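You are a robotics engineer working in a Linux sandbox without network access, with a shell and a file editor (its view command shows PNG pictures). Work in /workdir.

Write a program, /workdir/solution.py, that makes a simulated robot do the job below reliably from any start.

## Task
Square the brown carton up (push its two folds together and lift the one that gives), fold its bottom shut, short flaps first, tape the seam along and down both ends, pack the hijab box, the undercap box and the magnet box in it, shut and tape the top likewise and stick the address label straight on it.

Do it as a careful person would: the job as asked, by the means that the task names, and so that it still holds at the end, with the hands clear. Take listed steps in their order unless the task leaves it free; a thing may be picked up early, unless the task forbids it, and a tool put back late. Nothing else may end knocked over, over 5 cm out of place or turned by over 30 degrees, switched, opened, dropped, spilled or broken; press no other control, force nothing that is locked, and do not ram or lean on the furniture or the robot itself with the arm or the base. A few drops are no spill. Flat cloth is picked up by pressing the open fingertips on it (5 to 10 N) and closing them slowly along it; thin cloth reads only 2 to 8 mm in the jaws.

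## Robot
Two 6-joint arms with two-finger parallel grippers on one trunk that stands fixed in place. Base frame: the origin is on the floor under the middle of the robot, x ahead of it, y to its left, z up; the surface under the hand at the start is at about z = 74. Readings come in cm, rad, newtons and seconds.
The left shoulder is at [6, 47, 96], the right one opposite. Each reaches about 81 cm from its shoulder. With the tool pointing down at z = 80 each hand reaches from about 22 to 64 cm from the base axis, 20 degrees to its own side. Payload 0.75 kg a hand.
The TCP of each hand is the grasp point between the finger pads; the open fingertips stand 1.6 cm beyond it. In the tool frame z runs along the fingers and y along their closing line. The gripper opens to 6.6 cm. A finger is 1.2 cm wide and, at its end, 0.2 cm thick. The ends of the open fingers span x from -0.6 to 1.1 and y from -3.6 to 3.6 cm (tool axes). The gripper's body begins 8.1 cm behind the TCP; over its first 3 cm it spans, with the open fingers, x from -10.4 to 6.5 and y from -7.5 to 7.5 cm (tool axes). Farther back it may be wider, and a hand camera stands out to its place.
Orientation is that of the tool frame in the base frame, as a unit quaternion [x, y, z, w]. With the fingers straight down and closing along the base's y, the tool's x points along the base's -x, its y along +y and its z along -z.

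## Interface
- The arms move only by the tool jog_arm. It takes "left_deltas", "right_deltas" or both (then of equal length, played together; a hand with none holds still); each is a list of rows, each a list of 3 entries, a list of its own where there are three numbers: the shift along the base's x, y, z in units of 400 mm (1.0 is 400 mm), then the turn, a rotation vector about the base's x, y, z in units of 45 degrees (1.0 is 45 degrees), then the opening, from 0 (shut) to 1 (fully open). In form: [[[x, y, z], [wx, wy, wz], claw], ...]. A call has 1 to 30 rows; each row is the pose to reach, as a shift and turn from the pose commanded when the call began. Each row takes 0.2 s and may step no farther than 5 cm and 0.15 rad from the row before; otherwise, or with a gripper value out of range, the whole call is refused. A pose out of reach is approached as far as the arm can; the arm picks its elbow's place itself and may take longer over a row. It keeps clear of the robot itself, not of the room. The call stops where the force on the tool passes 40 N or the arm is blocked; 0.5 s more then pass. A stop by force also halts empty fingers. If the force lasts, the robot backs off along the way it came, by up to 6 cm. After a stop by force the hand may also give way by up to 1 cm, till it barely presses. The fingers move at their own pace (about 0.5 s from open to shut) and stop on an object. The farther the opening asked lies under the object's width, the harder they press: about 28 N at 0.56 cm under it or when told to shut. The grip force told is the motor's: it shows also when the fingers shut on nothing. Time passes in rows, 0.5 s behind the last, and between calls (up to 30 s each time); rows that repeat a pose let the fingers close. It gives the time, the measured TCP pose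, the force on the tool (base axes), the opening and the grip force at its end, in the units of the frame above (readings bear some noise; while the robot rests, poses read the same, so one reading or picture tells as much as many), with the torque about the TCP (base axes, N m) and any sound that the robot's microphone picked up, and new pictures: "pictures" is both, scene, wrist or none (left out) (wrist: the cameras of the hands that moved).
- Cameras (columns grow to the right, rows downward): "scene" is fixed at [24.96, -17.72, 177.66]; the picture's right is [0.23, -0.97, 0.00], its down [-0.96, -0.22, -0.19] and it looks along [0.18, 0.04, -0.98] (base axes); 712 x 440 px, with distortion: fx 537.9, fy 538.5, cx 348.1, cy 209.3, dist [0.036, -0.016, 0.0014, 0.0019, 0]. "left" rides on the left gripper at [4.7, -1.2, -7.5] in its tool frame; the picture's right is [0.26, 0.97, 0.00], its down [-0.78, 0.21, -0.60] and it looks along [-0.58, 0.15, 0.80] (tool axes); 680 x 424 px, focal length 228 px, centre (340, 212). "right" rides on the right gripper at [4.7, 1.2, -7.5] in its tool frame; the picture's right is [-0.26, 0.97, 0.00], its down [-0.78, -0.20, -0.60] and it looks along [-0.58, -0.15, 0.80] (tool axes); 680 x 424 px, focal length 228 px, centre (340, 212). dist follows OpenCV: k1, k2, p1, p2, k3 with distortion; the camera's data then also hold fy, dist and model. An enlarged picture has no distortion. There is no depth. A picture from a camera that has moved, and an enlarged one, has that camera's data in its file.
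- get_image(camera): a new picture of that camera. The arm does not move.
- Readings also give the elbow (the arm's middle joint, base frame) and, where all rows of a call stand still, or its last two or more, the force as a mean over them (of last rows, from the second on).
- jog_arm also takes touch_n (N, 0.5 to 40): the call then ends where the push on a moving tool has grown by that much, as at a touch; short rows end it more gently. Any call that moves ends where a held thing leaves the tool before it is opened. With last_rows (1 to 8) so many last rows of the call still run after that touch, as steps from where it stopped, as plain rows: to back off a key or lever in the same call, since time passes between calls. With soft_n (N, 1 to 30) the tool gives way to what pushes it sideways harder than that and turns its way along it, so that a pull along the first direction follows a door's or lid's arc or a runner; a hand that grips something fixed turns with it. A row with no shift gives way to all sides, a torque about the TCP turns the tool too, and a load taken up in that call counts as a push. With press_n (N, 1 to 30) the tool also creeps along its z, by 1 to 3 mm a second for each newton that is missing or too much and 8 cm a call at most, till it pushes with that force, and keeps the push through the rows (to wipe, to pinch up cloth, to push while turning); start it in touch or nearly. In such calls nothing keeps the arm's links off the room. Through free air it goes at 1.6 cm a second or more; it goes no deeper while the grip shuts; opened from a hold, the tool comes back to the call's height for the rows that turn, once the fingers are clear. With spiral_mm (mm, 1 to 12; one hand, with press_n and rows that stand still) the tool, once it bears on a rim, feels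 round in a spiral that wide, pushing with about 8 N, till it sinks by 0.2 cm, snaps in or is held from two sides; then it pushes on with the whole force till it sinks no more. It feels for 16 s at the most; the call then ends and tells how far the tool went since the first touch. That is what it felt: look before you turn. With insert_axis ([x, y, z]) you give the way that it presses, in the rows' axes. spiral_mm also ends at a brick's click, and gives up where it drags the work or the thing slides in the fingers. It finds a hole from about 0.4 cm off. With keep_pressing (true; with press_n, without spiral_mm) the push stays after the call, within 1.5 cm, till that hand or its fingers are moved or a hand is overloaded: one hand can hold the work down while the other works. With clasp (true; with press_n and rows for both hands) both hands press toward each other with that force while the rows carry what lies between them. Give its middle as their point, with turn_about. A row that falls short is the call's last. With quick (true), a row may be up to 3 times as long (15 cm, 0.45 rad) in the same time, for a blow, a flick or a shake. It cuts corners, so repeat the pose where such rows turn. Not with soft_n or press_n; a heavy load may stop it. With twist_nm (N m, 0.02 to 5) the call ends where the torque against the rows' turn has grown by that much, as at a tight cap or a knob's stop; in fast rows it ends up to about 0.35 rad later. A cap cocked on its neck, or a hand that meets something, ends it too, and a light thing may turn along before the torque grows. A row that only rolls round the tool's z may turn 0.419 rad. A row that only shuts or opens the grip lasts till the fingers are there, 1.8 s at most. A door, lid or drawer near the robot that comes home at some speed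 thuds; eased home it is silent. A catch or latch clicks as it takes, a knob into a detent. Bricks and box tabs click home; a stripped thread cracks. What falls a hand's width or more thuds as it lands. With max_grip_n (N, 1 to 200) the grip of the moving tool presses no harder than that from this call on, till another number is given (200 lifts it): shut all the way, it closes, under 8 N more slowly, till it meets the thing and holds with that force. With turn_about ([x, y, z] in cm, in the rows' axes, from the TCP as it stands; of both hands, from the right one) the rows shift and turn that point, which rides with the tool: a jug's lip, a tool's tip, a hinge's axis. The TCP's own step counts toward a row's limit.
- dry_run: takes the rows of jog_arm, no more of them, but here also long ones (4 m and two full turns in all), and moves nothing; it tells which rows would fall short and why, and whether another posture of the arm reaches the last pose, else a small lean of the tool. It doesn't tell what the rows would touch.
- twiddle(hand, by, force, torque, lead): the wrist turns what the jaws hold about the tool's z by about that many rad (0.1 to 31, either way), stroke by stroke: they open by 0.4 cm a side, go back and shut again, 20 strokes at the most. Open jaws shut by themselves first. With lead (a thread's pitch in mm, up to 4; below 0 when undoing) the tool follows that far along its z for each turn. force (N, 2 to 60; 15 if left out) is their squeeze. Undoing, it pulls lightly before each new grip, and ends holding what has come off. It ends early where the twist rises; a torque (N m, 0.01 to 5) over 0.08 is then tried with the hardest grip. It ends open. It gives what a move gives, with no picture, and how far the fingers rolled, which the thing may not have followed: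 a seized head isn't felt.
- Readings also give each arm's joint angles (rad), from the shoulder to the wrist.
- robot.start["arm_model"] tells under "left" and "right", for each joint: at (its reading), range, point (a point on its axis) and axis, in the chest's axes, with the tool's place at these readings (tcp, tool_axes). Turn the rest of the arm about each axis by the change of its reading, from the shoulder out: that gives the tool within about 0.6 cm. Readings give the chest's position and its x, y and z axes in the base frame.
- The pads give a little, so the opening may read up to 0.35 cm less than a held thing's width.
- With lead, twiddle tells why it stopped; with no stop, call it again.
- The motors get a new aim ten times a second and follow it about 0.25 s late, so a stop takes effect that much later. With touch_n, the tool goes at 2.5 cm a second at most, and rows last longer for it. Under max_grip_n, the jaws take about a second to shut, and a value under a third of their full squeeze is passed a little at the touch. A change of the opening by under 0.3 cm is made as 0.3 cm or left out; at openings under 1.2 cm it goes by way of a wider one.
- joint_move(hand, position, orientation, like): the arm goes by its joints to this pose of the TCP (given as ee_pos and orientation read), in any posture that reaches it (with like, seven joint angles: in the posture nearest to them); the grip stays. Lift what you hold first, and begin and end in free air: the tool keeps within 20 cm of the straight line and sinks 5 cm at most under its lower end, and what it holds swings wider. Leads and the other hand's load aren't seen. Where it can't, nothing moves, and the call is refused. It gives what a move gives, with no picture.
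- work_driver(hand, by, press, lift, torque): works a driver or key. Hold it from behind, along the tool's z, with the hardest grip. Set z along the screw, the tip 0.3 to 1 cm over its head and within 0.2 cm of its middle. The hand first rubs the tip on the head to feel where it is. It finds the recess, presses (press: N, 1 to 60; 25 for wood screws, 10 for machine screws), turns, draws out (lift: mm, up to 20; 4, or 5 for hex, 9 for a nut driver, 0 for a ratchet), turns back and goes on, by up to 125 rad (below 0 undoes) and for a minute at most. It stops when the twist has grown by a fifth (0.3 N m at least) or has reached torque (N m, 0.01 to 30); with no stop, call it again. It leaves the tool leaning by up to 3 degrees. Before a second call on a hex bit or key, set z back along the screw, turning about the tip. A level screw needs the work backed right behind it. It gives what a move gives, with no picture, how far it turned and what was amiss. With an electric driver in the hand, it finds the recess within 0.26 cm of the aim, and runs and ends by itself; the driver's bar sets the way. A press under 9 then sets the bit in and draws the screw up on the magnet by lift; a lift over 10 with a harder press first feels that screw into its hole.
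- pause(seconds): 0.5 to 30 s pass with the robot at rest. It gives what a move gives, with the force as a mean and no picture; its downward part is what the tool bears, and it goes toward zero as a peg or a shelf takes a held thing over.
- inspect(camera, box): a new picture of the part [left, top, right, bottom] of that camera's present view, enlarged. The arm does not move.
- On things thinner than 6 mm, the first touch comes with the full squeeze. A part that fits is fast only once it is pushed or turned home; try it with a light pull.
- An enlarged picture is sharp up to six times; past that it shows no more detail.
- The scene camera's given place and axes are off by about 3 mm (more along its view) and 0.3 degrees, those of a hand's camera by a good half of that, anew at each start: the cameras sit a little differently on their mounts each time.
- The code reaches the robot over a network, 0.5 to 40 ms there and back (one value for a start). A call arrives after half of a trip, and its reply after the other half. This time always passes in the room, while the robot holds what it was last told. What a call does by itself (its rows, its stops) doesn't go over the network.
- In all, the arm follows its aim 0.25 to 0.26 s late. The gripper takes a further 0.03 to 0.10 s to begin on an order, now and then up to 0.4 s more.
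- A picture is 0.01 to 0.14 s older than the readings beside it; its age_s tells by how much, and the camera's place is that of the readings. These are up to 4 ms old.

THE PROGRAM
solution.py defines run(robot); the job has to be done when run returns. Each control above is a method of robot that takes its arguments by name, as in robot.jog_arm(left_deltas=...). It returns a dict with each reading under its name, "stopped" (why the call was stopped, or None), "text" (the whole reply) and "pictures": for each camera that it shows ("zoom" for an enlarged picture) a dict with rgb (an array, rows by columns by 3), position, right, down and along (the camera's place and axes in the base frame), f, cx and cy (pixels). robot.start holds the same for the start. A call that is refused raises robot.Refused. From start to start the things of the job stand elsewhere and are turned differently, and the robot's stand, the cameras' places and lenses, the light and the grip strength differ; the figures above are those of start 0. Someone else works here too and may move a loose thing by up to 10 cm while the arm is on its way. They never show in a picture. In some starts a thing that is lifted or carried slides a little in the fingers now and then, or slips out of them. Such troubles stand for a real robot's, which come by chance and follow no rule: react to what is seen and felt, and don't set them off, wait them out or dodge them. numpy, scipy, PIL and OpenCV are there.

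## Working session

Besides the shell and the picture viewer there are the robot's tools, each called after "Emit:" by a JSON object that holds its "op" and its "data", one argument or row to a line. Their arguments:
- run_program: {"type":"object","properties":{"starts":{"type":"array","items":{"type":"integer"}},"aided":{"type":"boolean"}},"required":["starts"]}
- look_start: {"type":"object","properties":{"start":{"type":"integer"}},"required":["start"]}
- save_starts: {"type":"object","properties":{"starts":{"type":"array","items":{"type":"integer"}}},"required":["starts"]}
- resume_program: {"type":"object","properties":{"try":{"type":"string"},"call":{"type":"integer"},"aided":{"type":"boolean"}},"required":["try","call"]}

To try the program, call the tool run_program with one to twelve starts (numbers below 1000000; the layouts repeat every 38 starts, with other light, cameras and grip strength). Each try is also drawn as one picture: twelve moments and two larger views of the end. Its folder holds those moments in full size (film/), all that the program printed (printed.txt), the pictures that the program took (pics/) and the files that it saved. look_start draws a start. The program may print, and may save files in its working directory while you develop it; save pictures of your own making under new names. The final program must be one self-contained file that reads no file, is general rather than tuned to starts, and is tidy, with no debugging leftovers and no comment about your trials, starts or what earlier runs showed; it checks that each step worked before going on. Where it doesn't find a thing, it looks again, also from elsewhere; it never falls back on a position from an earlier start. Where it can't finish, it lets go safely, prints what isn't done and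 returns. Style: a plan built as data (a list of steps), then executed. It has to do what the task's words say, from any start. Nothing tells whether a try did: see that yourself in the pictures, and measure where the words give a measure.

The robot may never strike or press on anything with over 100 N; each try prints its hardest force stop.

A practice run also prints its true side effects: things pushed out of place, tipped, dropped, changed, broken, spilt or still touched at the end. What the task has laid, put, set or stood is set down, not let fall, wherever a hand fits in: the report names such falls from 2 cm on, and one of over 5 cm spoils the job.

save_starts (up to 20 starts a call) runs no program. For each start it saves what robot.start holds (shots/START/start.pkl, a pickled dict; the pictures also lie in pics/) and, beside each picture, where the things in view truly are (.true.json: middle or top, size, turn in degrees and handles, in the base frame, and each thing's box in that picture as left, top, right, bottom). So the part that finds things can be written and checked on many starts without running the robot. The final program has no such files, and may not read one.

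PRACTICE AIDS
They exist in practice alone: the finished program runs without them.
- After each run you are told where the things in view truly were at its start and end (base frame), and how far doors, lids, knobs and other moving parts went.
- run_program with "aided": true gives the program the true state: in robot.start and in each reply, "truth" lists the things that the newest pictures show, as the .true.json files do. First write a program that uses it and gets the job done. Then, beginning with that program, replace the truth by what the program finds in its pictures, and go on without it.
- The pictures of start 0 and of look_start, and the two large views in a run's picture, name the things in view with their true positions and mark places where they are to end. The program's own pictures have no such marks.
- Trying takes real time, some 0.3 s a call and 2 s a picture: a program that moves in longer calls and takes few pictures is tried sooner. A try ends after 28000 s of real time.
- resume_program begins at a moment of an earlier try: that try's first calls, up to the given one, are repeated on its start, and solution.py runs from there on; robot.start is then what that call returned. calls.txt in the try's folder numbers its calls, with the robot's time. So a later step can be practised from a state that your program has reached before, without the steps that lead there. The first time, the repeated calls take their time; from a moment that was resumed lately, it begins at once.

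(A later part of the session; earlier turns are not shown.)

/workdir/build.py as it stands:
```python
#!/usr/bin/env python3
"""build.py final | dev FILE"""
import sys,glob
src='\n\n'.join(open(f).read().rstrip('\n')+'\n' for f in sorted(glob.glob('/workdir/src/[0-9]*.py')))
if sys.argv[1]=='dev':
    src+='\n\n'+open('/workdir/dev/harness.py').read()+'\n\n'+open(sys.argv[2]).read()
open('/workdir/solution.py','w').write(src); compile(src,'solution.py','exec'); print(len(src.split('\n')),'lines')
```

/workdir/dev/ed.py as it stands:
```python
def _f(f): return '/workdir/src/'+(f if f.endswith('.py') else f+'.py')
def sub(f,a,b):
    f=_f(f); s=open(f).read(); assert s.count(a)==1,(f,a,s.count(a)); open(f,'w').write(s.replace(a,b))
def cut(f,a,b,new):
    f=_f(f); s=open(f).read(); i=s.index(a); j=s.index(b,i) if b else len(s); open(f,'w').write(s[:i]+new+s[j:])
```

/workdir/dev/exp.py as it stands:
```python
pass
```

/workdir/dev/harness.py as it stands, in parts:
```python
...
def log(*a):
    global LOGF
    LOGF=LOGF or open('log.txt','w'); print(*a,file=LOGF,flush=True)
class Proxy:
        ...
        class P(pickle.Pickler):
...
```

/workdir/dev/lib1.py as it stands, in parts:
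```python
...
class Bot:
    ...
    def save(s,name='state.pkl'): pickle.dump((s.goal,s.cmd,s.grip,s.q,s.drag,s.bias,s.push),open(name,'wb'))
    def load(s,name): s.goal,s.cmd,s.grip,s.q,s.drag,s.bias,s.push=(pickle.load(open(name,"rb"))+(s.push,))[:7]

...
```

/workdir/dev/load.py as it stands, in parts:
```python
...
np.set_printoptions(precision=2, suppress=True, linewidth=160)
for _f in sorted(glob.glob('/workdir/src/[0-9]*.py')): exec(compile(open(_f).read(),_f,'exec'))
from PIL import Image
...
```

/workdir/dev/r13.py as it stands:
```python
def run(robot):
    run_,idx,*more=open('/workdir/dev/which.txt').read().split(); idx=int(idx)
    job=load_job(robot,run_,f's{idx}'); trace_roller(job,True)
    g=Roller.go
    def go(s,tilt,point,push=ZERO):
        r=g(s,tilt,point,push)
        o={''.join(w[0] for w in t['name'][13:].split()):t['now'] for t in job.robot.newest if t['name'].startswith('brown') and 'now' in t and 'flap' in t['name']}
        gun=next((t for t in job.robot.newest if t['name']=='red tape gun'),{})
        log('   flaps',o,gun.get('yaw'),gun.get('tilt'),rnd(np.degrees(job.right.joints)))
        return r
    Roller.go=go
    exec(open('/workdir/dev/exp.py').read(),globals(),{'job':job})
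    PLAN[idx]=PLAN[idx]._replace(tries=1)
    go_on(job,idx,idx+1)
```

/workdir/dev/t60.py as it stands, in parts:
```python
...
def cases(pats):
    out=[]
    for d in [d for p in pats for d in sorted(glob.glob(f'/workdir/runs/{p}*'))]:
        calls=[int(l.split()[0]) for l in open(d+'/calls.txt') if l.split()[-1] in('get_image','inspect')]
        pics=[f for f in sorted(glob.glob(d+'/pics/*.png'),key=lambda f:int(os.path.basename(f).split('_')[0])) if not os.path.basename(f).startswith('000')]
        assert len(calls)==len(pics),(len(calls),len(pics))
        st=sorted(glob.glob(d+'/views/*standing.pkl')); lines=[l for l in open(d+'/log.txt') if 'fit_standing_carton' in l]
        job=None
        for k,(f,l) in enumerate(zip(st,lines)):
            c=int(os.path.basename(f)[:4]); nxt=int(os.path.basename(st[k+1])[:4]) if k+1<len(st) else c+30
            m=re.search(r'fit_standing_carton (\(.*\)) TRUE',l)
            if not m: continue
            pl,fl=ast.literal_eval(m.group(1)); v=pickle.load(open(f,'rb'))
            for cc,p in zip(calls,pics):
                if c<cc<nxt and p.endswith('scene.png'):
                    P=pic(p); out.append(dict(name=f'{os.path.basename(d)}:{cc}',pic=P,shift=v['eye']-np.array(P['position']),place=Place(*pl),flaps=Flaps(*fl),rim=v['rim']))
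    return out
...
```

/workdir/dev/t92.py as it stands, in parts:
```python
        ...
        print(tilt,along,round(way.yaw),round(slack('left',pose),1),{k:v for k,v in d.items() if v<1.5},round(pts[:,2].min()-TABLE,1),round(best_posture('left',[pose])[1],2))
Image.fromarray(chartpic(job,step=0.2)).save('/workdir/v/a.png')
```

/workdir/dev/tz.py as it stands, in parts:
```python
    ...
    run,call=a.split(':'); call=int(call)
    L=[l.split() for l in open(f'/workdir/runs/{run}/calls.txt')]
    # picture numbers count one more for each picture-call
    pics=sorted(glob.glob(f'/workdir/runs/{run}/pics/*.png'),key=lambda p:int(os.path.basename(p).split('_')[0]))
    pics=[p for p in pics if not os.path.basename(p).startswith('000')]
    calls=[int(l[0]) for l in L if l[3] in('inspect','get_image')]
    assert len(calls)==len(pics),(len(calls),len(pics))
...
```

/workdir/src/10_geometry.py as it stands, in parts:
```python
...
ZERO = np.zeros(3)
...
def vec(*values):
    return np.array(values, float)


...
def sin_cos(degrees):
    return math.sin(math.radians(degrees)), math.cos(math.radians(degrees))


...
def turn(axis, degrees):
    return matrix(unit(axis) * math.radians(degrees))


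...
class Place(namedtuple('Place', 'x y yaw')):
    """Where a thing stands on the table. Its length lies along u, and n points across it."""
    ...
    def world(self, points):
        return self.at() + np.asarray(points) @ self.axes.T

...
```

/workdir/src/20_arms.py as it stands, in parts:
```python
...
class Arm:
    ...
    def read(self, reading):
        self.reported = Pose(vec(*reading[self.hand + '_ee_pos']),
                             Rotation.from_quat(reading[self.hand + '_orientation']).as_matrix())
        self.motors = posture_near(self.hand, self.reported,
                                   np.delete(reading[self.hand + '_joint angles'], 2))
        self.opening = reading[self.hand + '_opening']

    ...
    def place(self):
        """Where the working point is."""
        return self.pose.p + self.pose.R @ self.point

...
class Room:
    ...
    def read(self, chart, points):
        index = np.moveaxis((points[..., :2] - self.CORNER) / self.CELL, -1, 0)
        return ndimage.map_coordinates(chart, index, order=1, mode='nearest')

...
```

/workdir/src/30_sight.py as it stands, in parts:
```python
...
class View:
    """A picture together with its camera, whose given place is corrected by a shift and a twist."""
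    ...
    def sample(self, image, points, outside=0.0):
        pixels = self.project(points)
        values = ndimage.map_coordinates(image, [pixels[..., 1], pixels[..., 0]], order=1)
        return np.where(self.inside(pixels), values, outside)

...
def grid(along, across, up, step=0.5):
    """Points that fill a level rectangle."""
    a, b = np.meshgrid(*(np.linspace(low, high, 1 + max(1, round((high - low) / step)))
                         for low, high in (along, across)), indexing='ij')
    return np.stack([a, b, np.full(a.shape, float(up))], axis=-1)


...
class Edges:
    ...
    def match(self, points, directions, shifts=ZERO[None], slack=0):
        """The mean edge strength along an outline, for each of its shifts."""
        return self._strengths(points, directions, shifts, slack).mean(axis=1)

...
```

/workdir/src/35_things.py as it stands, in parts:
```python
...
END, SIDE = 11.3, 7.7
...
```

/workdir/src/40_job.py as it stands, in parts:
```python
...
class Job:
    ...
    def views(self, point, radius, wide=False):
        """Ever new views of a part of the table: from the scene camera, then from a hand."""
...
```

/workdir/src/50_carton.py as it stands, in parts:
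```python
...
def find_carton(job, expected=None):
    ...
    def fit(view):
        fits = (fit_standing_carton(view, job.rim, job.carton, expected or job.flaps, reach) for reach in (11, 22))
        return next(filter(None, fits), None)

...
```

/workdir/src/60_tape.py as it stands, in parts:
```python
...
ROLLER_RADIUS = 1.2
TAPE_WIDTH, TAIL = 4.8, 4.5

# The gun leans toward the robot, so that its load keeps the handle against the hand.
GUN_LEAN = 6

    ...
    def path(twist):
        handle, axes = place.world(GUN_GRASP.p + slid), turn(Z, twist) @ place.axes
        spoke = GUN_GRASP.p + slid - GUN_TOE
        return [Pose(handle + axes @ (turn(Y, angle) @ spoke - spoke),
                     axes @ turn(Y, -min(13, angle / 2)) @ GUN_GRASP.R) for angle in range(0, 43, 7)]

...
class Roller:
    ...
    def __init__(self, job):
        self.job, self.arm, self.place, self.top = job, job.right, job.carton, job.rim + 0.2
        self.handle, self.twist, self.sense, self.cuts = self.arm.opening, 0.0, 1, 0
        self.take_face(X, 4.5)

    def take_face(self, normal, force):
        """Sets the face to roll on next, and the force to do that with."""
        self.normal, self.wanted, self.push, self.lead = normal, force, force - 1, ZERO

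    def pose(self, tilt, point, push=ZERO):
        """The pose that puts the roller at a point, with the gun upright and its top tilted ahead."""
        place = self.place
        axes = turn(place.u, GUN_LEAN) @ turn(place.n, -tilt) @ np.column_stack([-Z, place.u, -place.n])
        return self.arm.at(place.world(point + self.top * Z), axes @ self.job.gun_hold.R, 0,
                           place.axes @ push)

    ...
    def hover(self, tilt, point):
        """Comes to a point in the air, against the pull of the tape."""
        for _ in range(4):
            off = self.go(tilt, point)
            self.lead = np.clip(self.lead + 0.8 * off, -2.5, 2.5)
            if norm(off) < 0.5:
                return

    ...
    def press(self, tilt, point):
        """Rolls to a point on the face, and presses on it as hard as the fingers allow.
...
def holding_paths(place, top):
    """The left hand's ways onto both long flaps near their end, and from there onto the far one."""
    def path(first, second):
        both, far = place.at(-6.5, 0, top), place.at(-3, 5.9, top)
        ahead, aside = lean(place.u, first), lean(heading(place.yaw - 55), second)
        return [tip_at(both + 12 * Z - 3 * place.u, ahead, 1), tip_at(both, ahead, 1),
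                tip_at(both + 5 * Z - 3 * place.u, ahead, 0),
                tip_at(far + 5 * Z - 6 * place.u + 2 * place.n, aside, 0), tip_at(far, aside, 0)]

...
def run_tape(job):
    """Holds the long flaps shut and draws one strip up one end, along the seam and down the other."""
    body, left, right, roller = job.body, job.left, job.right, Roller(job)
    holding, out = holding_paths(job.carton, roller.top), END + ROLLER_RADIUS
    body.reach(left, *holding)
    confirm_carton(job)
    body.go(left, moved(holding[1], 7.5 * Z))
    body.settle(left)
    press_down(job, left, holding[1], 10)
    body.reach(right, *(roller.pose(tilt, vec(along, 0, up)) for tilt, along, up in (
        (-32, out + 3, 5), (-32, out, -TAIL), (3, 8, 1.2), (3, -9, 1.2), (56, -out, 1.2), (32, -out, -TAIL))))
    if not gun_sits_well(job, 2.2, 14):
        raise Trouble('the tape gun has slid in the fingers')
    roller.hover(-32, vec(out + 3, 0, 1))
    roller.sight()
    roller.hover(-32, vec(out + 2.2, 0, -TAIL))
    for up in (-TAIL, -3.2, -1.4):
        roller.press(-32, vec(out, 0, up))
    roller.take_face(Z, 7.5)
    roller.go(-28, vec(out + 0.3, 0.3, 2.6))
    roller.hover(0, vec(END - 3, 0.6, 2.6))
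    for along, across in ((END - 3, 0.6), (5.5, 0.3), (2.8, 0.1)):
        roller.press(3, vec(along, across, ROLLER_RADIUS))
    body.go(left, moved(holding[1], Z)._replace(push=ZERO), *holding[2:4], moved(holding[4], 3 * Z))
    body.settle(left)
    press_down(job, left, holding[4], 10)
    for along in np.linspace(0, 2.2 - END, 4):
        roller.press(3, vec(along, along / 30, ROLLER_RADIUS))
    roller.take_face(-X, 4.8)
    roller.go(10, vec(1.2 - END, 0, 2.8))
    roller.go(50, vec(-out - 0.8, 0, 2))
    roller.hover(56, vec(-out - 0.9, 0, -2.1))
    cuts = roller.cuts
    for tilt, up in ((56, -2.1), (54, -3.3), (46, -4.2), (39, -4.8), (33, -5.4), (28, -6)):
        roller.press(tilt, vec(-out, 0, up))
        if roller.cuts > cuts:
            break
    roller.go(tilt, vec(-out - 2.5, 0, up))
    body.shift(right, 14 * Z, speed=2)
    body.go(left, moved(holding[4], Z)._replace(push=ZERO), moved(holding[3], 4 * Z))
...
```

Emit:
{"op": "resume_program", "data": {
  "try": "174_start3",
  "call": 252,
  "aided": true
}}

```text
start 3: the program ran to its end; ended at 634 s after 118 calls; force stops 0; side effects: none; picture: runs/175_start3/film.png
truly, at the start (base frame, cm): brown carton middle [44.0, -15.5, 74.2], turned -90.0 degrees; hijab box middle [32.8, 5.4, 75.9], turned -3.0 degrees; brown carton inside top [39.5, -15.5, 81.8], turned -90.0 degrees; undercap box middle [52.5, 1.5, 75.7], turned -29.0 degrees; magnet box middle [30.3, 22.7, 75.3], turned 153.0 degrees; address label middle [56.0, 14.0, 81.5], turned -90.0 degrees; brown carton left bottom flap middle [35.5, -12.0, 74.8], turned to 0.0 degrees (shut 90.0, open 0.0); brown carton front bottom flap middle [35.1, -15.5, 74.2], turned to 0.0 degrees (shut 90.0, open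 0.0); brown carton left wall middle [44.0, -12.0, 74.8], turned to 2.0 degrees (shut 90.0, open 0.0); brown carton back bottom flap middle [35.1, -30.5, 75.1], turned to 0.0 degrees (shut 90.0, open 0.0); rung bracket middle [32.5, 30.5, 76.1], turned -94.0 degrees; rung bracket middle [38.3, 30.5, 76.1], turned -90.0 degrees; brown carton back wall middle [44.0, -30.5, 75.1], turned to 178.0 degrees (shut 90.0, open 0.0); rung bracket middle [44.1, 30.5, 76.1], turned -86.0 degrees; label feeder middle [58.6, 14.0, 77.7], turned -90.0 degrees; brown carton left top flap middle [52.5, -12.0, 74.8], turned to 0.0 degrees (shut 90.0, open 0.0)
truly, at the end (base frame, cm): brown carton middle [32.1, -24.2, 86.6], turned -45.0 degrees; hijab box middle [44.3, 23.0, 75.9], turned 11.0 degrees; brown carton inside top [37.5, -18.8, 91.1], turned -45.0 degrees; undercap box middle [30.4, 24.6, 75.7], turned -108.0 degrees; magnet box middle [58.4, 24.5, 75.3], turned 85.0 degrees; address label middle [56.0, 14.0, 81.5], turned -90.0 degrees; rung bracket middle [32.5, 30.5, 76.1], turned -94.0 degrees; rung bracket middle [38.3, 30.5, 76.1], turned -90.0 degrees; brown carton front bottom flap middle [34.8, -21.5, 91.7], turned to 90.4 degrees (shut 90.0, open 0.0); brown carton right bottom flap middle [43.1, -24.1, 91.0], turned to 94.3 degrees (shut 90.0, open 0.0); rung bracket middle [44.1, 30.5, 76.1], turned -86.0 degrees; rung middle [46.5, 35.7, 75.9], turned 0.0 degrees; rung middle [46.5, 40.5, 75.9], turned 0.0 degrees; brown carton right wall middle [45.7, -26.8, 86.6], turned to 87.7 degrees (shut 90.0, open 0.0); rung middle [46.5, 45.3, 75.9], turned 0.0 degrees; red tape gun middle [47.8, -57.2, 76.9], turned 14.0 degrees
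truly, parts that move: brown carton left bottom flap turns from 90 (shut) to 0 (open) degrees: 0 at the start, 0 to 156.6 on the way, 94.4 at the end; brown carton front bottom flap turns from 90 (shut) to 0 (open) degrees: 0 at the start, -1.5 to 90.5 on the way, 90.4 at the end; brown carton left wall turns from 90 (shut) to 0 (open) degrees: 2 at the start, 2 to 135.1 on the way, 87.7 at the end; brown carton back bottom flap turns from 90 (shut) to 0 (open) degrees: 0 at the start, -0.8 to 90.6 on the way, 90.1 at the end; brown carton back wall turns from 90 (shut) to 0 (open) degrees: 178 at the start, 45 to 178 on the way, 92.3 at the end; brown carton left top flap turns from 90 (shut) to 0 (open) degrees: 0 at the start, 0 to 0 on the way, 0 at the end; brown carton back top flap turns from 90 (shut) to 0 (open) degrees: 0 at the start, -1.5 to 4.9 on the way, -1.3 at the end; brown carton front top flap turns from 90 (shut) to 0 (open) degrees: 0 at the start, -2.3 to 2.5 on the way, 1.6 at the end
Trying to tape the bottom: the tape does not cover the seam and both ends.
UNDONE tape the bottom
```

```bash
cd /workdir; cat > gt <<'E'
#!/bin/bash
./lg $1 220 | grep -E "^   (go|flaps|tape)" | sed 's/ pt \[[^]]*\]//; s/ lead \[[^]]*\]//; s/heard: //; s/pry 0//' | awk '/^   go/{printf "\n%s",substr($0,7)} /^   flaps/{printf " %s",substr($0,10)} /^   tape/{printf "\n%s",$0}' | sed 's/  */ /g' | cut -c1-${4:-200} | sed -n "${2:-8},${3:-40}p"
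E
chmod +x gt; ./gt 175_start3 8 26
```

```text
305 [8.3 0.6 2.6] 0 0 at [8.9 0.2 2.4] F [-0 1.7 -1] TRUE ([9.8 0.2 1.2] 4 3) {lbf: 94.2 fbf: 90.4 bbf: 90.1 rbf: 94.6 btf: -0.3} -7 93 [26.9 -9.6 100.2 12.1 44 -18.7]
307 [8.3 0.6 2.6] 0 0 at [8.7 0.5 2.4] F [0.2 2.1 -1] TRUE ([9.4 0.4 1.3] 3 3) {lbf: 94.2 fbf: 90.5 bbf: 90.1 rbf: 94.6 btf: -0.3} -11 93 [27.8 -9 99.6 10.9 43.9 -17.7]
309 [8.3 0.6 1.2] 3 6.5 at [8.8 0.6 2.3] F [0.2 -0.5 9.6] TRUE ([9.2 0.4 1.2] 7 4) rip {lbf: 95.1 fbf: 90.5 bbf: 90.1 rbf: 94.6 btf: -0.3} -21 94 [31.7 -11.1 102.5 3.2 40.4 -12.4]
311 [8.3 0.6 1.2] 3 7.1 at [8.7 -0 1.7] F [0.2 0 6.9] TRUE ([9.6 -0.2 1.2] 8 3) {lbf: 95.3 fbf: 90.5 bbf: 90.1 rbf: 94.6 btf: -0.3} -30 92 [32.2 -11.1 101.9 2.1 42.1 -11.6]
313 [5.5 0.3 1.2] 3 9.9 at [7 -0.7 1.1] F [0.8 -0.6 9.6] TRUE ([7.7 -0.9 1.1] 10 1) rip {lbf: 95.4 fbf: 90.5 bbf: 90.1 rbf: 94.6 btf: -0.3} -41 91 [37.1 -11.8 102.4 -4.2 43.3 -5.8]
315 [5.5 0.3 1.2] 3 7.4 at [5.9 -0.8 1.2] F [0.8 -1.6 7.9] TRUE ([6.8 -1 1.1] 10 1) rip {lbf: 95.4 fbf: 90.5 bbf: 90.2 rbf: 94.5 btf: -0.3} -43 91 [39 -11.8 102.3 -6.1 43.7 -2.4]
317 [2.8 0.1 1.2] 3 7 at [2.8 -0.9 1.2] F [0.8 -0.7 7] TRUE ([3.7 -0.9 1.1] 10 1) {lbf: 95.4 fbf: 90.5 bbf: 90.2 rbf: 94.5 btf: -0.3} -43 91 [44.6 -12.3 103 -11.5 44 5.4]
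323 [0 0 1.2] 3 7.3 at [0.1 -0.4 1.1] F [0.9 -0.8 8] TRUE ([0.8 -1.3 1.1] 9 -2) {bbf: 90.2 lbf: 95.3 fbf: 90.5 rbf: 94.5.2} -57 88 [49.8 -10.8 101.7 -16.9 45 12.9]
325 [-3 -0.1 1.2] 3 6.4 at [-3.2 -0.5 1.2] F [0.8 -1.5 9] TRUE ([-2.3 -1.2 1.1] 10 -1) {bbf: 90.2 lbf: 95.3 fbf: 90.5 rbf: 94.5.2} -58 88 [55.7 -9.8 100.8 -22 46.7 20.8]
327 [-6.1 -0.2 1.2] 3 5.2 at [-6.3 -0.4 1.2] F [0.9 -0.7 5.6] TRUE ([-5.3 -1.4 1.1] 9 -2) {bbf: 90.2 lbf: 95.3 fbf: 90.5 rbf: 94.5.8} -59 88 [60.6 -8.2 99.1 -25.6 48.5 27]
329 [-6.1 -0.2 1.2] 3 7.1 at [-6.3 -0.4 1.2] F [0.7 -1.2 9.1] TRUE ([-5.3 -1.4 1.1] 9 -2) {bbf: 90.2 lbf: 95.3 fbf: 90.5 rbf: 94.5.9} -59 88 [60.5 -8.2 99.2 -25.5 48.3 26.7]
331 [-9.1 -0.3 1.2] 3 5.5 at [-9 -0.5 1.2] F [1.2 -1.4 5.9] TRUE ([-7.9 -1.6 1.1] 9 -2) snap {bbf: 90.2 lbf: 95.3 fbf: 90.5 rbf: 94.5.9} -60 88 [65.1 -6.1 96.9 -29 51.2 32.4]
333 [-10.1 0 2.8] 10 0 at [-8.2 -0.5 2.4] F [0.1 -0.6 4.2] TRUE ([-7.3 -1.8 2.4] 16 -3) {bbf: 90.2 lbf: 95.3 fbf: 90.5 rbf: 94.5.9} -56 88 [70.4 -3.3 92.1 -37.2 58.6 35.6]
335 [-13.3 0 2] 50 0 at [-11.7 0.1 3.2] F [-0.7 0.9 2.1] TRUE ([-11.1 -1.8 3.5] 56 -5) {bbf: 90.2 lbf: 95.3 fbf: 90.4 rbf: 94.5.9} -53 92 [94 33 60.8 -69 92.6 35.3]
337 [-13.4 0 -2.1] 56 0 at [-12.6 0.2 -0.2] F [-2.6 0 3.8] TRUE ([-12.1 -2 0.1] 62 -5) rip {bbf: 90.2 lbf: 95 fbf: 90.4 rbf: 94.5.9} -52 93 [96.3 40.2 60.9 -73 93.6 38]
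339 [-13.4 0 -2.1] 56 0 at [-12.9 0.1 -2.2] F [-1.3 0.7 2.6] TRUE ([-12.4 -1.8 -1.9] 62 -5) {bbf: 90.2 lbf: 94.7 fbf: 90.4 rbf: 94.5.9} -53 93 [96.2 42.4 60.4 -72.4 93.8 40.3]
341 [-13.4 0 -2.1] 56 0 at [-12.9 -0 -2] F [-0.6 0.9 2.2] TRUE ([-12.3 -2.1 -1.6] 62 -6) {bbf: 90.2 lbf: 94.5 fbf: 90.4 rbf: 94.5.9} -53 93 [96.2 42.7 59.4 -72.2 94.4 39.4]
343 [-12.5 0 -2.1] 56 3.8 at [-12.6 0.8 -4.1] F [-3.7 1.3 2.2] pry -9 TRUE ([-13.2 -4.6 -3.8] 49 -15) {bbf: 90.2 lbf: 94.3 fbf: 90.4 rbf: 94.5.9} -64 94 [94.5 39.2 66.4 -73.4 92.1 42.3]
345 [-12.5 0 -2.1] 56 3.4 at [-12.3 0.3 -2.2] F [-4.9 1.7 2.4] pry -14 TRUE ([-13.8 -6.8 -1.6] 42 -19) {bbf: 90.2 lbf: 94.3 fbf: 90.4 rbf: 94.5.5} -70 94 [94.3 33 71.6 -73.9 91.8 42.4]
```

```bash
cd /workdir/dev; python - <<'E'
from ed import *
sub('60_tape','''# The gun leans toward the robot, so that its load keeps the handle against the hand.
GUN_LEAN = 6''','''# On the seam the gun leans toward the robot until the roller's near end bears right under the
# fingers. More upright, it would rock from one flap onto the other and stop laying tape.
SEAM_LEAN, WALL_LEAN = 12, 2''')
sub('60_tape','''        self.take_face(X, 4.5)

    def take_face(self, normal, force):
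        """Sets the face to roll on next, and the force to do that with."""
        self.normal, self.wanted, self.push, self.lead = normal, force, force - 1, ZERO
''','''        self.take_face(X, 4.5, WALL_LEAN)

    def take_face(self, normal, force, leaning):
        """Sets the face to roll on next, and the force and the sideways lean to do that with."""
        self.normal, self.wanted, self.push, self.leaning, self.lead = normal, force, force - 1, leaning, ZERO
''')
sub('60_tape','turn(place.u, GUN_LEAN) @','turn(place.u, self.leaning) @')
sub('60_tape','roller.take_face(Z, 7.5)','roller.take_face(Z, 7.5, SEAM_LEAN)')
sub('60_tape','roller.take_face(-X, 4.8)','roller.take_face(-X, 4.8, WALL_LEAN)')
sub('60_tape','''    roller.go(-28, vec(out + 0.3, 0.3, 2.6))
    roller.hover(0, vec(END - 3, 0.6, 2.6))''','''    roller.go(-28, vec(out + 0.3, 0.3, 3))
    roller.hover(0, vec(END - 3, 0.6, 3))''')
sub('60_tape','''        roller.press(3, vec(along, across, ROLLER_RADIUS))''','''        roller.press(3, vec(along, across, riding))''')
sub('60_tape','''        roller.press(3, vec(along, along / 30, ROLLER_RADIUS))''','''        roller.press(3, vec(along, along / 30, riding))''')
sub('60_tape','''    holding, out = holding_paths(job.carton, roller.top), END + ROLLER_RADIUS
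''','''    holding, out = holding_paths(job.carton, roller.top), END + ROLLER_RADIUS
    riding = ROLLER_RADIUS + TAPE_WIDTH / 2 * sin_cos(SEAM_LEAN)[0]
''')
sub('60_tape','roller.go(10, vec(1.2 - END, 0, 2.8))','roller.go(10, vec(1.2 - END, 0, 3))')
E
cd ..; python build.py dev dev/r13.py
```

```text
3133 lines
```

Emit:
{"op": "resume_program", "data": {
  "try": "174_start3",
  "call": 252,
  "aided": true
}}

```text
start 3: the program ran to its end; ended at 622 s after 108 calls; force stops 0; side effects: none; picture: runs/176_start3/film.png
truly, at the start (base frame, cm): brown carton middle [44.0, -15.5, 74.2], turned -90.0 degrees; hijab box middle [32.8, 5.4, 75.9], turned -3.0 degrees; brown carton inside top [39.5, -15.5, 81.8], turned -90.0 degrees; undercap box middle [52.5, 1.5, 75.7], turned -29.0 degrees; magnet box middle [30.3, 22.7, 75.3], turned 153.0 degrees; address label middle [56.0, 14.0, 81.5], turned -90.0 degrees; brown carton left bottom flap middle [35.5, -12.0, 74.8], turned to 0.0 degrees (shut 90.0, open 0.0); brown carton front bottom flap middle [35.1, -15.5, 74.2], turned to 0.0 degrees (shut 90.0, open 0.0); brown carton left wall middle [44.0, -12.0, 74.8], turned to 2.0 degrees (shut 90.0, open 0.0); brown carton back bottom flap middle [35.1, -30.5, 75.1], turned to 0.0 degrees (shut 90.0, open 0.0); rung bracket middle [32.5, 30.5, 76.1], turned -94.0 degrees; rung bracket middle [38.3, 30.5, 76.1], turned -90.0 degrees; brown carton back wall middle [44.0, -30.5, 75.1], turned to 178.0 degrees (shut 90.0, open 0.0); rung bracket middle [44.1, 30.5, 76.1], turned -86.0 degrees; label feeder middle [58.6, 14.0, 77.7], turned -90.0 degrees; brown carton left top flap middle [52.5, -12.0, 74.8], turned to 0.0 degrees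 (shut 90.0, open 0.0)
truly, at the end (base frame, cm): brown carton middle [31.0, -20.4, 86.6], turned -48.0 degrees; hijab box middle [44.3, 23.0, 75.9], turned 11.0 degrees; brown carton inside top [36.7, -15.3, 91.1], turned -48.0 degrees; undercap box middle [30.4, 24.6, 75.7], turned -108.0 degrees; magnet box middle [58.4, 24.5, 75.3], turned 85.0 degrees; address label middle [56.0, 14.0, 81.5], turned -90.0 degrees; rung bracket middle [32.5, 30.5, 76.1], turned -94.0 degrees; rung bracket middle [38.3, 30.5, 76.1], turned -90.0 degrees; rung bracket middle [44.1, 30.5, 76.1], turned -86.0 degrees; rung middle [46.5, 35.7, 75.9], turned 0.0 degrees; rung middle [46.5, 40.5, 75.9], turned 0.0 degrees; rung middle [46.5, 45.3, 75.9], turned 0.0 degrees; red tape gun middle [47.9, -56.8, 76.9], turned 14.0 degrees; rung rest middle [46.5, 40.5, 75.0], turned -90.0 degrees; brown carton right bottom flap middle [42.0, -20.9, 91.0], turned to 94.5 degrees (shut 90.0, open 0.0); brown carton front bottom flap middle [33.9, -17.8, 91.7], turned to 90.5 degrees (shut 90.0, open 0.0)
truly, parts that move: brown carton left bottom flap turns from 90 (shut) to 0 (open) degrees: 0 at the start, 0 to 95.1 on the way, 95.1 at the end; brown carton front bottom flap turns from 90 (shut) to 0 (open) degrees: 0 at the start, 0 to 90.5 on the way, 90.5 at the end; brown carton left wall turns from 90 (shut) to 0 (open) degrees: 2 at the start, 2 to 87.9 on the way, 87.7 at the end; brown carton back bottom flap turns from 90 (shut) to 0 (open) degrees: 0 at the start, 0 to 90.3 on the way, 90.3 at the end; brown carton back wall turns from 90 (shut) to 0 (open) degrees: 178 at the start, 92.1 to 178 on the way, 92.3 at the end; brown carton left top flap turns from 90 (shut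) to 0 (open) degrees: 0 at the start, 0 to 0 on the way, 0 at the end; brown carton right bottom flap turns from 90 (shut) to 0 (open) degrees: 94.6 at the start, 94.5 to 94.6 on the way, 94.5 at the end; brown carton right wall turns from 90 (shut) to 0 (open) degrees: 87.9 at the start, 87.4 to 87.9 on the way, 87.7 at the end
Trying to tape the bottom: the tape gun is caught on the carton.
UNDONE tape the bottom
```

```bash
cd /workdir; ./gt 176_start3 2 36 | sed 's/{.*}//'; ./lg 176_start3 200 | grep -E "gun_sits|gun hold|grip|sight"
```

```text
292 [15.5 0 1] -32 0 at [15.5 0.4 0.9] F [0.1 0.9 1.4] TRUE ([15.3 0.3 0.1] -32 2)  129 93 [-4.6 20.7 74.3 48.3 80.5 -42.3]
295 [14.7 0 -4.5] -32 0 at [14.6 -0 -4.5] F [0 1.7 0.3] TRUE ([14.5 0.8 -5.2] -31 2)  129 93 [-3.1 21.6 83.2 49.7 72.4 -48.5]
297 [12.5 0 -4.5] -32 3.5 at [12.7 0.5 -4.2] F [4.9 0.6 3.7] pry 1 TRUE ([13 1.4 -5.5] -29 3)  126 94 [-1.8 19.3 87.2 52.1 70.4 -48.6]
299 [12.5 0 -3.2] -32 3.3 at [12.3 0.1 -3] F [4.5 1.6 2.7] pry 2 TRUE ([12.9 1.1 -4.1] -29 3) rip  126 94 [-1.8 17.9 86.5 51.6 72.1 -47.5]
301 [12.5 0 -1.4] -32 3.1 at [12.5 -0.1 -1] F [4.7 0.6 3.8] pry 2 TRUE ([13 1 -2.3] -28 3)  126 94 [-1.7 16.8 84 50.6 74.5 -44.8]
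303 [12.8 0.3 3] -28 0 at [12.4 0.5 3.7] F [0.3 0.9 1.6] TRUE ([12.6 1.8 2.9] -26 11)  110 102 [-3.2 7.7 89.6 54.9 71.3 -50.9]
305 [8.3 0.6 3] 0 0 at [8.9 0.3 2.8] F [-0.1 2.6 -2.1] TRUE ([9.6 0.7 1.9] 3 9)  20 99 [25.2 -13.7 104.7 14.8 44.4 -22.6]
307 [8.3 0.6 3] 0 0 at [8.5 0.5 3.1] F [0.1 2.6 -1.6] TRUE ([9.3 1 2.1] 4 10)  19 99 [26.1 -13.8 104.4 13.8 44.2 -21.3]
309 [8.3 0.6 1.7] 3 6.5 at [9.1 0.1 2.2] F [0.2 -0.5 6.8] TRUE ([9.8 0.5 1.4] 8 9) rip  1 99 [29.8 -15.1 107.1 5.7 41.3 -16.4]
311 [5.5 0.3 1.7] 3 9.1 at [6.9 -0.9 1.6] F [0.8 -0.9 8.2] TRUE ([7.4 -0.4 1.4] 9 9) rip  -5 98 [35.9 -16.6 108.1 -2.2 42.6 -7.9]
313 [5.5 0.3 1.7] 3 8 at [5.8 -0.8 1.7] F [0.6 -1.4 7.2] TRUE ([6.5 -0.1 1.4] 9 9)  -4 99 [38.1 -16.7 108.1 -4.5 42.7 -4.5]
315 [2.8 0.1 1.7] 3 8.4 at [3.1 -1 1.7] F [0.8 -1 6.8] TRUE ([3.7 -0.4 1.3] 9 9) rip  -4 99 [43.6 -17.1 108.6 -10 43.4 3.6]
321 [0 0 1.7] 3 8.9 at [0.1 -0.6 1.7] F [0.8 -0.9 9.1] TRUE ([0.9 0 1.3] 9 9) rip  -3 99 [49.9 -16.2 108 -16.8 44.3 13.2]
323 [-3 -0.1 1.7] 3 7.4 at [-3.3 -0.5 1.7] F [0.7 -0.2 6.3] TRUE ([-2.4 0.3 1.3] 9 9) rip  -1 99 [56.1 -14.8 106.7 -21.9 46 21.7]
325 [-6.1 -0.2 1.7] 3 8.5 at [-6.2 -0.6 1.7] F [0.7 -0.5 7.3] TRUE ([-5.4 0.1 1.3] 8 9) rip  -2 99 [61.7 -13.5 105.4 -26.4 48.3 28.6]
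327 [-9.1 -0.3 1.7] 3 8.7 at [-9.2 -0.8 1.7] F [1 -1 6.8] TRUE ([-8.2 -0.1 1.3] 9 9) rip  -2 99 [67 -11.3 103.2 -29.9 51.1 34.6]
329 [-10.1 0 3] 10 0 at [-8.5 -0.4 2.6] F [-0.2 0.7 3.3] TRUE ([-7.5 0.5 2.1] 15 0)  -49 90 [68 1.6 83.4 -28 68 26.8]
331 [-13.3 0 2] 50 0 at [-11.7 0 3.3] F [-0.9 0.5 2.6] TRUE ([-10.6 0.3 3.2] 56 -1)  -49 91 [92.7 36.3 52.8 -63.5 99 28]
333 [-13.4 0 -2.1] 56 0 at [-11.5 0.2 0.6] F [-1 -0.7 4.6] TRUE ([-10.4 0.6 1.1] 66 0) rip  -48 90 [94.5 42 54.8 -67.9 99.3 29.3]
335 [-13.4 0 -2.1] 56 0 at [-13 0.3 -1.5] F [0.2 -1.4 5.8] pry -4 TRUE ([-10.4 0.6 1.1] 72 0)  -48 90 [95.1 45.5 52.2 -68.4 99.9 28.6]
337 [-13.4 0 -2.1] 56 0 at [-13.1 0.1 -1.7] F [-0.3 -1.6 5.9] pry -5 TRUE ([-10.5 0.5 1.1] 71 0)  -48 90 [95.3 44.4 53.7 -68 99.4 29.1]
339 [-12.5 0 -2.1] 56 3.8 at [-8.1 0.6 -1.4] F [-0.3 0.3 3.1] pry -4 TRUE ([-5.7 0.7 1.2] 72 -2) rip  -50 91 [91.4 39.1 64.6 -68.8 96.2 33.6]
341 [-12.5 0 -2.1] 56 4.1 at [-8 0.3 -1.3] F [-0.3 0.2 3.3] pry -3 TRUE ([-5.3 0.5 1.1] 72 -2)  -49 91 [91.4 37.9 67.2 -68.9 95.8 34.4]
343 [-12.5 0 -2.1] 56 4.7 at [-8.1 0.1 -1.3] F [-0.5 -0.5 3.9] pry -3 TRUE ([-4.8 0.5 1] 72 -2)  -50 91 [91.1 37.2 68.6 -68.9 95.4 34.6]
345 [-12.5 0 -2.1] 56 5.3 at [-7.7 0.1 -1.3] F [-0.5 -0.1 3.6] pry -3 TRUE ([-3.7 0.4 1.3] 74 -2) rip  -50 91 [90.5 36.1 71.1 -69.3 94.7 35.6]
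347 [-12.5 0 -2.1] 56 5.9 at [-7.4 0.1 -1.3] F [-0.5 -0 3.5] pry -3 TRUE ([-3 0.3 1] 73 -2)  -50 91 [89.8 35 73.2 -69.6 94.1 36.3]
   grip 8.2 2.72
   grip 29.5 2.17
   gun hold True [0.4 0 1] -6.1 2.17
   gun_sits_well True TRUE droop -6 centre [-0 0 1] handle [-9.2 -2.1 2.1]
   gun hold True [0.5 0 0.9] -6 2.17
   gun_sits_well True TRUE droop -5 centre [0.5 -0.1 1.9] handle [-8.9 -2 2.7]
   sight score 0.84 [-0.7 -1.1 0] 4.1
   sight was [15.5 0.4 0.9] now [15.5 -0.6 0.9] TRUE ([15.3 0.3 0.1] -32 2)
   gun hold True [0.2 0 0.8] -5.2 2.17
   gun_sits_well True TRUE droop -5 centre [0.3 -0 1.2] handle [-8.9 -2.2 2.1]
   grip 10.3 2.2
   grip 0.1 5.99
```

```bash
cd /workdir/dev; python - <<'E'
from ed import *
sub('60_tape','''    roller.go(50, vec(-out - 0.8, 0, 2))
    roller.hover(56, vec(-out - 0.9, 0, -2.1))''','''    roller.hover(50, vec(-out - 1.3, 0, 2))
    roller.hover(56, vec(-out - 1.3, 0, -2.1))''')
E
cd ..; sed -n '/^class View/,/^class Edges/p' src/30_sight.py; cat runs/174_start1/pics/370_zoom.json | tr -d ' \n' | cut -c1-600; cat dev/st2.py | head -30
```

```text
class View:
    """A picture together with its camera, whose given place is corrected by a shift and a twist."""

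    def __init__(self, picture, shift=ZERO, twist=ZERO, balance=None):
        self.eye = vec(*picture['position']) + shift
        self.axes = np.array([picture[axis] for axis in ('right', 'down', 'along')]) @ matrix(twist).T
        self.focal = vec(picture['f'], picture.get('fy') or picture['f'])
        self.centre = vec(picture['cx'], picture['cy'])
        self.lens = picture.get('dist')
        self.rgb = np.asarray(picture['rgb'])
        self.size = vec(*self.rgb.shape[1::-1])
        self.log = np.log(cv2.GaussianBlur(self.rgb.astype(np.float32), (0, 0), 0.8) + 4)
        tint = self.log[..., [0, 2]] - self.log[..., 1:2]
        light = self.log.mean(axis=2)
        self.balance = balance or self._wood(tint, light)
        tint = tint + (WOOD_TINT - self.balance[0]).astype(np.float32)
        self.hue = np.degrees(np.arctan2(tint[..., 1], tint[..., 0]))
        self.depth = np.hypot(tint[..., 0], tint[..., 1])
        self.light = light - self.balance[1]

    @staticmethod
    def _wood(tint, light):
        wood = (np.abs(tint - WOOD_TINT).max(axis=2) < 0.17) & (light > 4.2)
        if wood.mean() < 0.03:
            return WOOD_TINT, 4.9
        return np.median(tint[wood], axis=0), float(np.median(light[wood]))

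    def project(self, points):
        seen = (np.asarray(points) - self.eye) @ self.axes.T
        depth = np.maximum(seen[..., 2], 1e-3)
        x, y = seen[..., 0] / depth, seen[..., 1] / depth
        if self.lens is not None:
            k1, k2, p1, p2, k3 = self.lens
            r2 = np.minimum(x * x + y * y, 1.5)
            gain = 1 + r2 * (k1 + r2 * (k2 + r2 * k3))
            x, y = (x * gain + 2 * p1 * x * y + p2 * (r2 + 2 * x * x),
                    y * gain + 2 * p2 * x * y + p1 * (r2 + 2 * y * y))
        return np.stack([x, y], axis=-1) * self.focal + self.centre

    def scale(self, point):
        """Pixels to the cm at a point."""
        return self.focal[0] / max((point - self.eye) @ self.axes[2], 3.0)

    def inside(self, pixels):
        return ((pixels >= 0) & (pixels <= self.size - 1)).all(axis=-1)

    def sample(self, image, points, outside=0.0):
        pixels = self.project(points)
        values = ndimage.map_coordinates(image, [pixels[..., 1], pixels[..., 0]], order=1)
        return np.where(self.inside(pixels), values, outside)

    def likeness(self, colour):
        """How well each pixel has that colour, from 0 to 1."""
        like = (between(wrap(self.hue - colour.hue), -colour.spread, colour.spread, 10)
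                * between(self.depth, *colour.depth, 0.05)
                * between(self.light, *colour.light, 0.12))
        if colour.pale:
            red, green, blue = np.moveaxis(np.exp(self.log) - 4, 2, 0)
            burnt = between(red, 247, 300, 6) * between(blue - green, -22, 30, 8)
            like = np.maximum(like, burnt)
        return like.astype(np.float32)

    def robot(self):
        """The dark grey pixels, which may be the robot hiding something."""
        return ((self.light < -0.4) & (self.depth < 0.2) | (self.light < -1.3)).astype(np.float32)

    def share(self, colour, points):
        """The share of these points that show that colour, of those that can be seen.

        Also gives the share that can be seen.
        """
        seen = self.sample(self.robot(), points, outside=1.0) < 0.3
        like = self.sample(self.likeness(colour), points) > 0.5
        return (like & seen).sum() / max(seen.sum(), 1), seen.mean()


def seen_on(points, hold, pose):
    """Where points of a held thing are, given the TCP's pose in its axes and in the base frame."""
    return pose.p + (points - hold.p) @ hold.R @ pose.R.T


def best_hold(hold, merit, slides, lifts, swings):
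    """The hold of the most merit, and that merit, for a thing that may have moved between the fingers.

    The search begins on a grid of slides along the thing, lifts, and swings in degrees.
    """
    def changed(numbers):
        along, up, swing = numbers
        return Pose(hold.p + (along, 0, up), turn(Y, 10 * swing) @ hold.R)

    def cost(numbers):
        return -merit(changed(numbers))

    guesses = sorted(np.array(list(itertools.product(slides, lifts, swings))) / (1, 1, 10), key=cost)
    steps = np.vstack([ZERO, np.eye(3)]) * (slides[1] - slides[0]) / 2
    best = min((optimize.minimize(cost, guess, method='Nelder-Mead',
                                  options={'initial_simplex': guess + steps, 'xatol': 0.03, 'fatol': 1})
                for guess in guesses[:5]), key=lambda result: result.fun)
    return changed(best.x), -best.fun


def same_hold(hold, other, slide, swing):
    return norm(hold.p - other.p) < slide and norm(rotvec(hold.R @ other.R.T)) < math.radians(swing)


def grid(along, across, up, step=0.5):
    """Points that fill a level rectangle."""
    a, b = np.meshgrid(*(np.linspace(low, high, 1 + max(1, round((high - low) / step)))
                         for low, high in (along, across)), indexing='ij')
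    return np.stack([a, b, np.full(a.shape, float(up))], axis=-1)


def plate(start, end, reach):
    """The four corners of a face that reaches out from the line between two points."""
    return np.array([start, end, np.add(end, reach), np.add(start, reach)], float)


def slab(along, across, up):
    return plate((along[0], across[0], up), (along[1], across[0], up), (across[1] - across[0]) * Y)


def sides(face, drop):
    return [plate(a, b, -drop * Z) for a, b in zip(face, np.roll(face, -1, axis=0))]


def cuboid(size, foot=0.0):
    length, width, height = size
    top = slab((-length / 2, length / 2), (-width / 2, width / 2), foot + height)
    return [top] + sides(top, height)


def ring(centre, radius):
    return np.array([centre + radius * heading(angle) for angle in range(0, 360, 15)])


def hidden(points, eye, faces):
    """Which points lie behind one of the four-cornered faces."""
    rays = eye - points
    rays = rays / np.linalg.norm(rays, axis=-1, keepdims=True)
    behind = np.zeros(points.shape[:-1], bool)
    for face in faces:
        if len(face) == 4:
            a, b = face[1] - face[0], face[3] - face[0]
            a, b, across = np.linalg.inv(np.column_stack([a, b, unit(np.cross(a, b))]))
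            way = (face[0] - points) @ across / (rays @ across + 1e-9)
            hit = points + way[..., None] * rays - face[0]
            behind |= (way > 0.5) & (np.abs(hit @ a - 0.5) < 0.5) & (np.abs(hit @ b - 0.5) < 0.5)
    return behind


def outline(faces, eye, count=320):
    """Points along the edges of the faces that the eye sees, and the edges' directions there."""
    edges = [(a, b) for face in faces for a, b in zip(face, np.roll(face, -1, axis=0))]
    edges = list({tuple(np.round(a + b, 1)): (a, b) for a, b in edges if norm(b - a) > 0}.values())
    step = sum(norm(b - a) for a, b in edges) / count
    points, directions = [], []
    for a, b in edges:
        number = max(1, round(norm(b - a) / step))
        points += [a + (b - a) * (i + 0.5) / number for i in range(number)]
        directions += [unit(b - a)] * number
    points, directions = np.array(points), np.array(directions)
    seen = ~hidden(points, eye, faces)
    return points[seen], directions[seen]


class Edges:
{"position":[24.32,-2.58,171.49],"right":[0.2688,-0.9632,0.0],"down":[-0.9388,-0.262,-0.2235],"along":[0.2153,0.0601,-0.9747],"f":1185.1,"cx":119.9,"cy":79.0,"age_s":0.024}
import sys; args=sys.argv[1:]; sys.argv=sys.argv[:1]
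exec(open('/workdir/dev/t69.py').read())
def chartpic(j,extra=(),step=0.15,region=((22,75),(-66,50))):
    room=j.room; pts=grid(*region,TABLE,step); im=ortho(j.scene,pts).copy()
    for h,c in room.clutter.items():
        d=room.read(c,pts)[::-1,::-1]; im[(d>0.05)&(d<0.25)]=(0,255,255) if h<10 else (255,0,255)
    f=room.read(room.free,pts)[::-1,::-1]; im[(f>0.4)&(f<0.6)]=(0,160,0)
    for p,col in extra:
        for q in p:
            u,v=int((region[1][1]-q[1])/step),int((region[0][1]-q[0])/step)
            if 0<=u<im.shape[1]-1 and 0<=v<im.shape[0]-1: im[v:v+2,u:u+2]=col
    return im
```

```bash
cd /workdir/dev; cat > t44.py <<'E'
import sys,glob,os,re,pickle,json,numpy as np,cv2
from PIL import Image
src='\n\n'.join(open(f).read() for f in sorted(glob.glob('/workdir/src/[0-9]*.py'))); log=lambda *a:None; rnd=lambda x:x; exec(src)
data=[]
for d in sorted(glob.glob('/workdir/runs/1[5-9]*_start*')):
    if not os.path.exists(d+'/log.txt') or not os.path.isdir(d+'/views'): continue
    lines=open(d+'/log.txt').read().split('\n'); views=sorted(glob.glob(d+'/views/*_standing.pkl'))
    L=[l.split() for l in open(d+'/calls.txt')]; calls=[int(l[0]) for l in L if l[3] in('inspect','get_image')]
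    pics=sorted([p for p in glob.glob(d+'/pics/*.png') if not os.path.basename(p).startswith('000')],key=lambda p:int(os.path.basename(p).split('_')[0]))
    if len(pics)!=len(calls): calls=calls[-len(pics):]
    k=-1
    for l in lines:
        if 'fit_standing_carton' in l: k+=1; last=l
        m=re.match(r" *tape \['([#.]{22})', '([#.]{22})'",l)
        if m and 0<=k<len(views):
            v=pickle.load(open(views[k],'rb')); call=int(os.path.basename(views[k])[:4])
            if call+1 not in calls: continue
            p=pics[calls.index(call+1)]; j=json.load(open(p[:-3]+'json'))
            pl=re.search(r'\(\[([-\d.]+), ([-\d.]+), ([-\d.]+)\]',last)
            if not pl or 'zoom' not in p: continue
            pic=dict(position=v['eye'],right=v['axes'][0],down=v['axes'][1],along=v['axes'][2],f=j['f'],cx=j['cx'],cy=j['cy'],rgb=np.array(Image.open(p).convert('RGB')))
            data.append(dict(run=os.path.basename(d),pic=pic,balance=v['balance'],place=tuple(map(float,pl.groups())),rim=v['rim'],old=m.groups()))
pickle.dump(data,open('/workdir/dev/tapes.pkl','wb')); print(len(data))
tiles=[]
for i,e in enumerate(data):
    view=View(e['pic'],balance=e['balance']); P=Place(*e['place']); pts=P.world(grid((-12,12),(-7,7),e['rim']+.2,0.15))
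    im=np.stack([view.sample(view.rgb[...,c].astype(float),pts) for c in range(3)],-1).transpose(1,0,2)[::-1].astype(np.uint8).copy()
    ok=min(s.count('#') for s in e['old'])/22>0.9
    cv2.putText(im,str(i),(2,12),0,0.45,(0,90,0) if ok else (255,0,0),1); tiles.append(im)
while len(tiles)%10: tiles.append(tiles[0]*0)
Image.fromarray(np.vstack([np.hstack(tiles[i:i+10]) for i in range(0,len(tiles),10)])).save('/workdir/v/a.png')
E
python t44.py
```

```text
77
```

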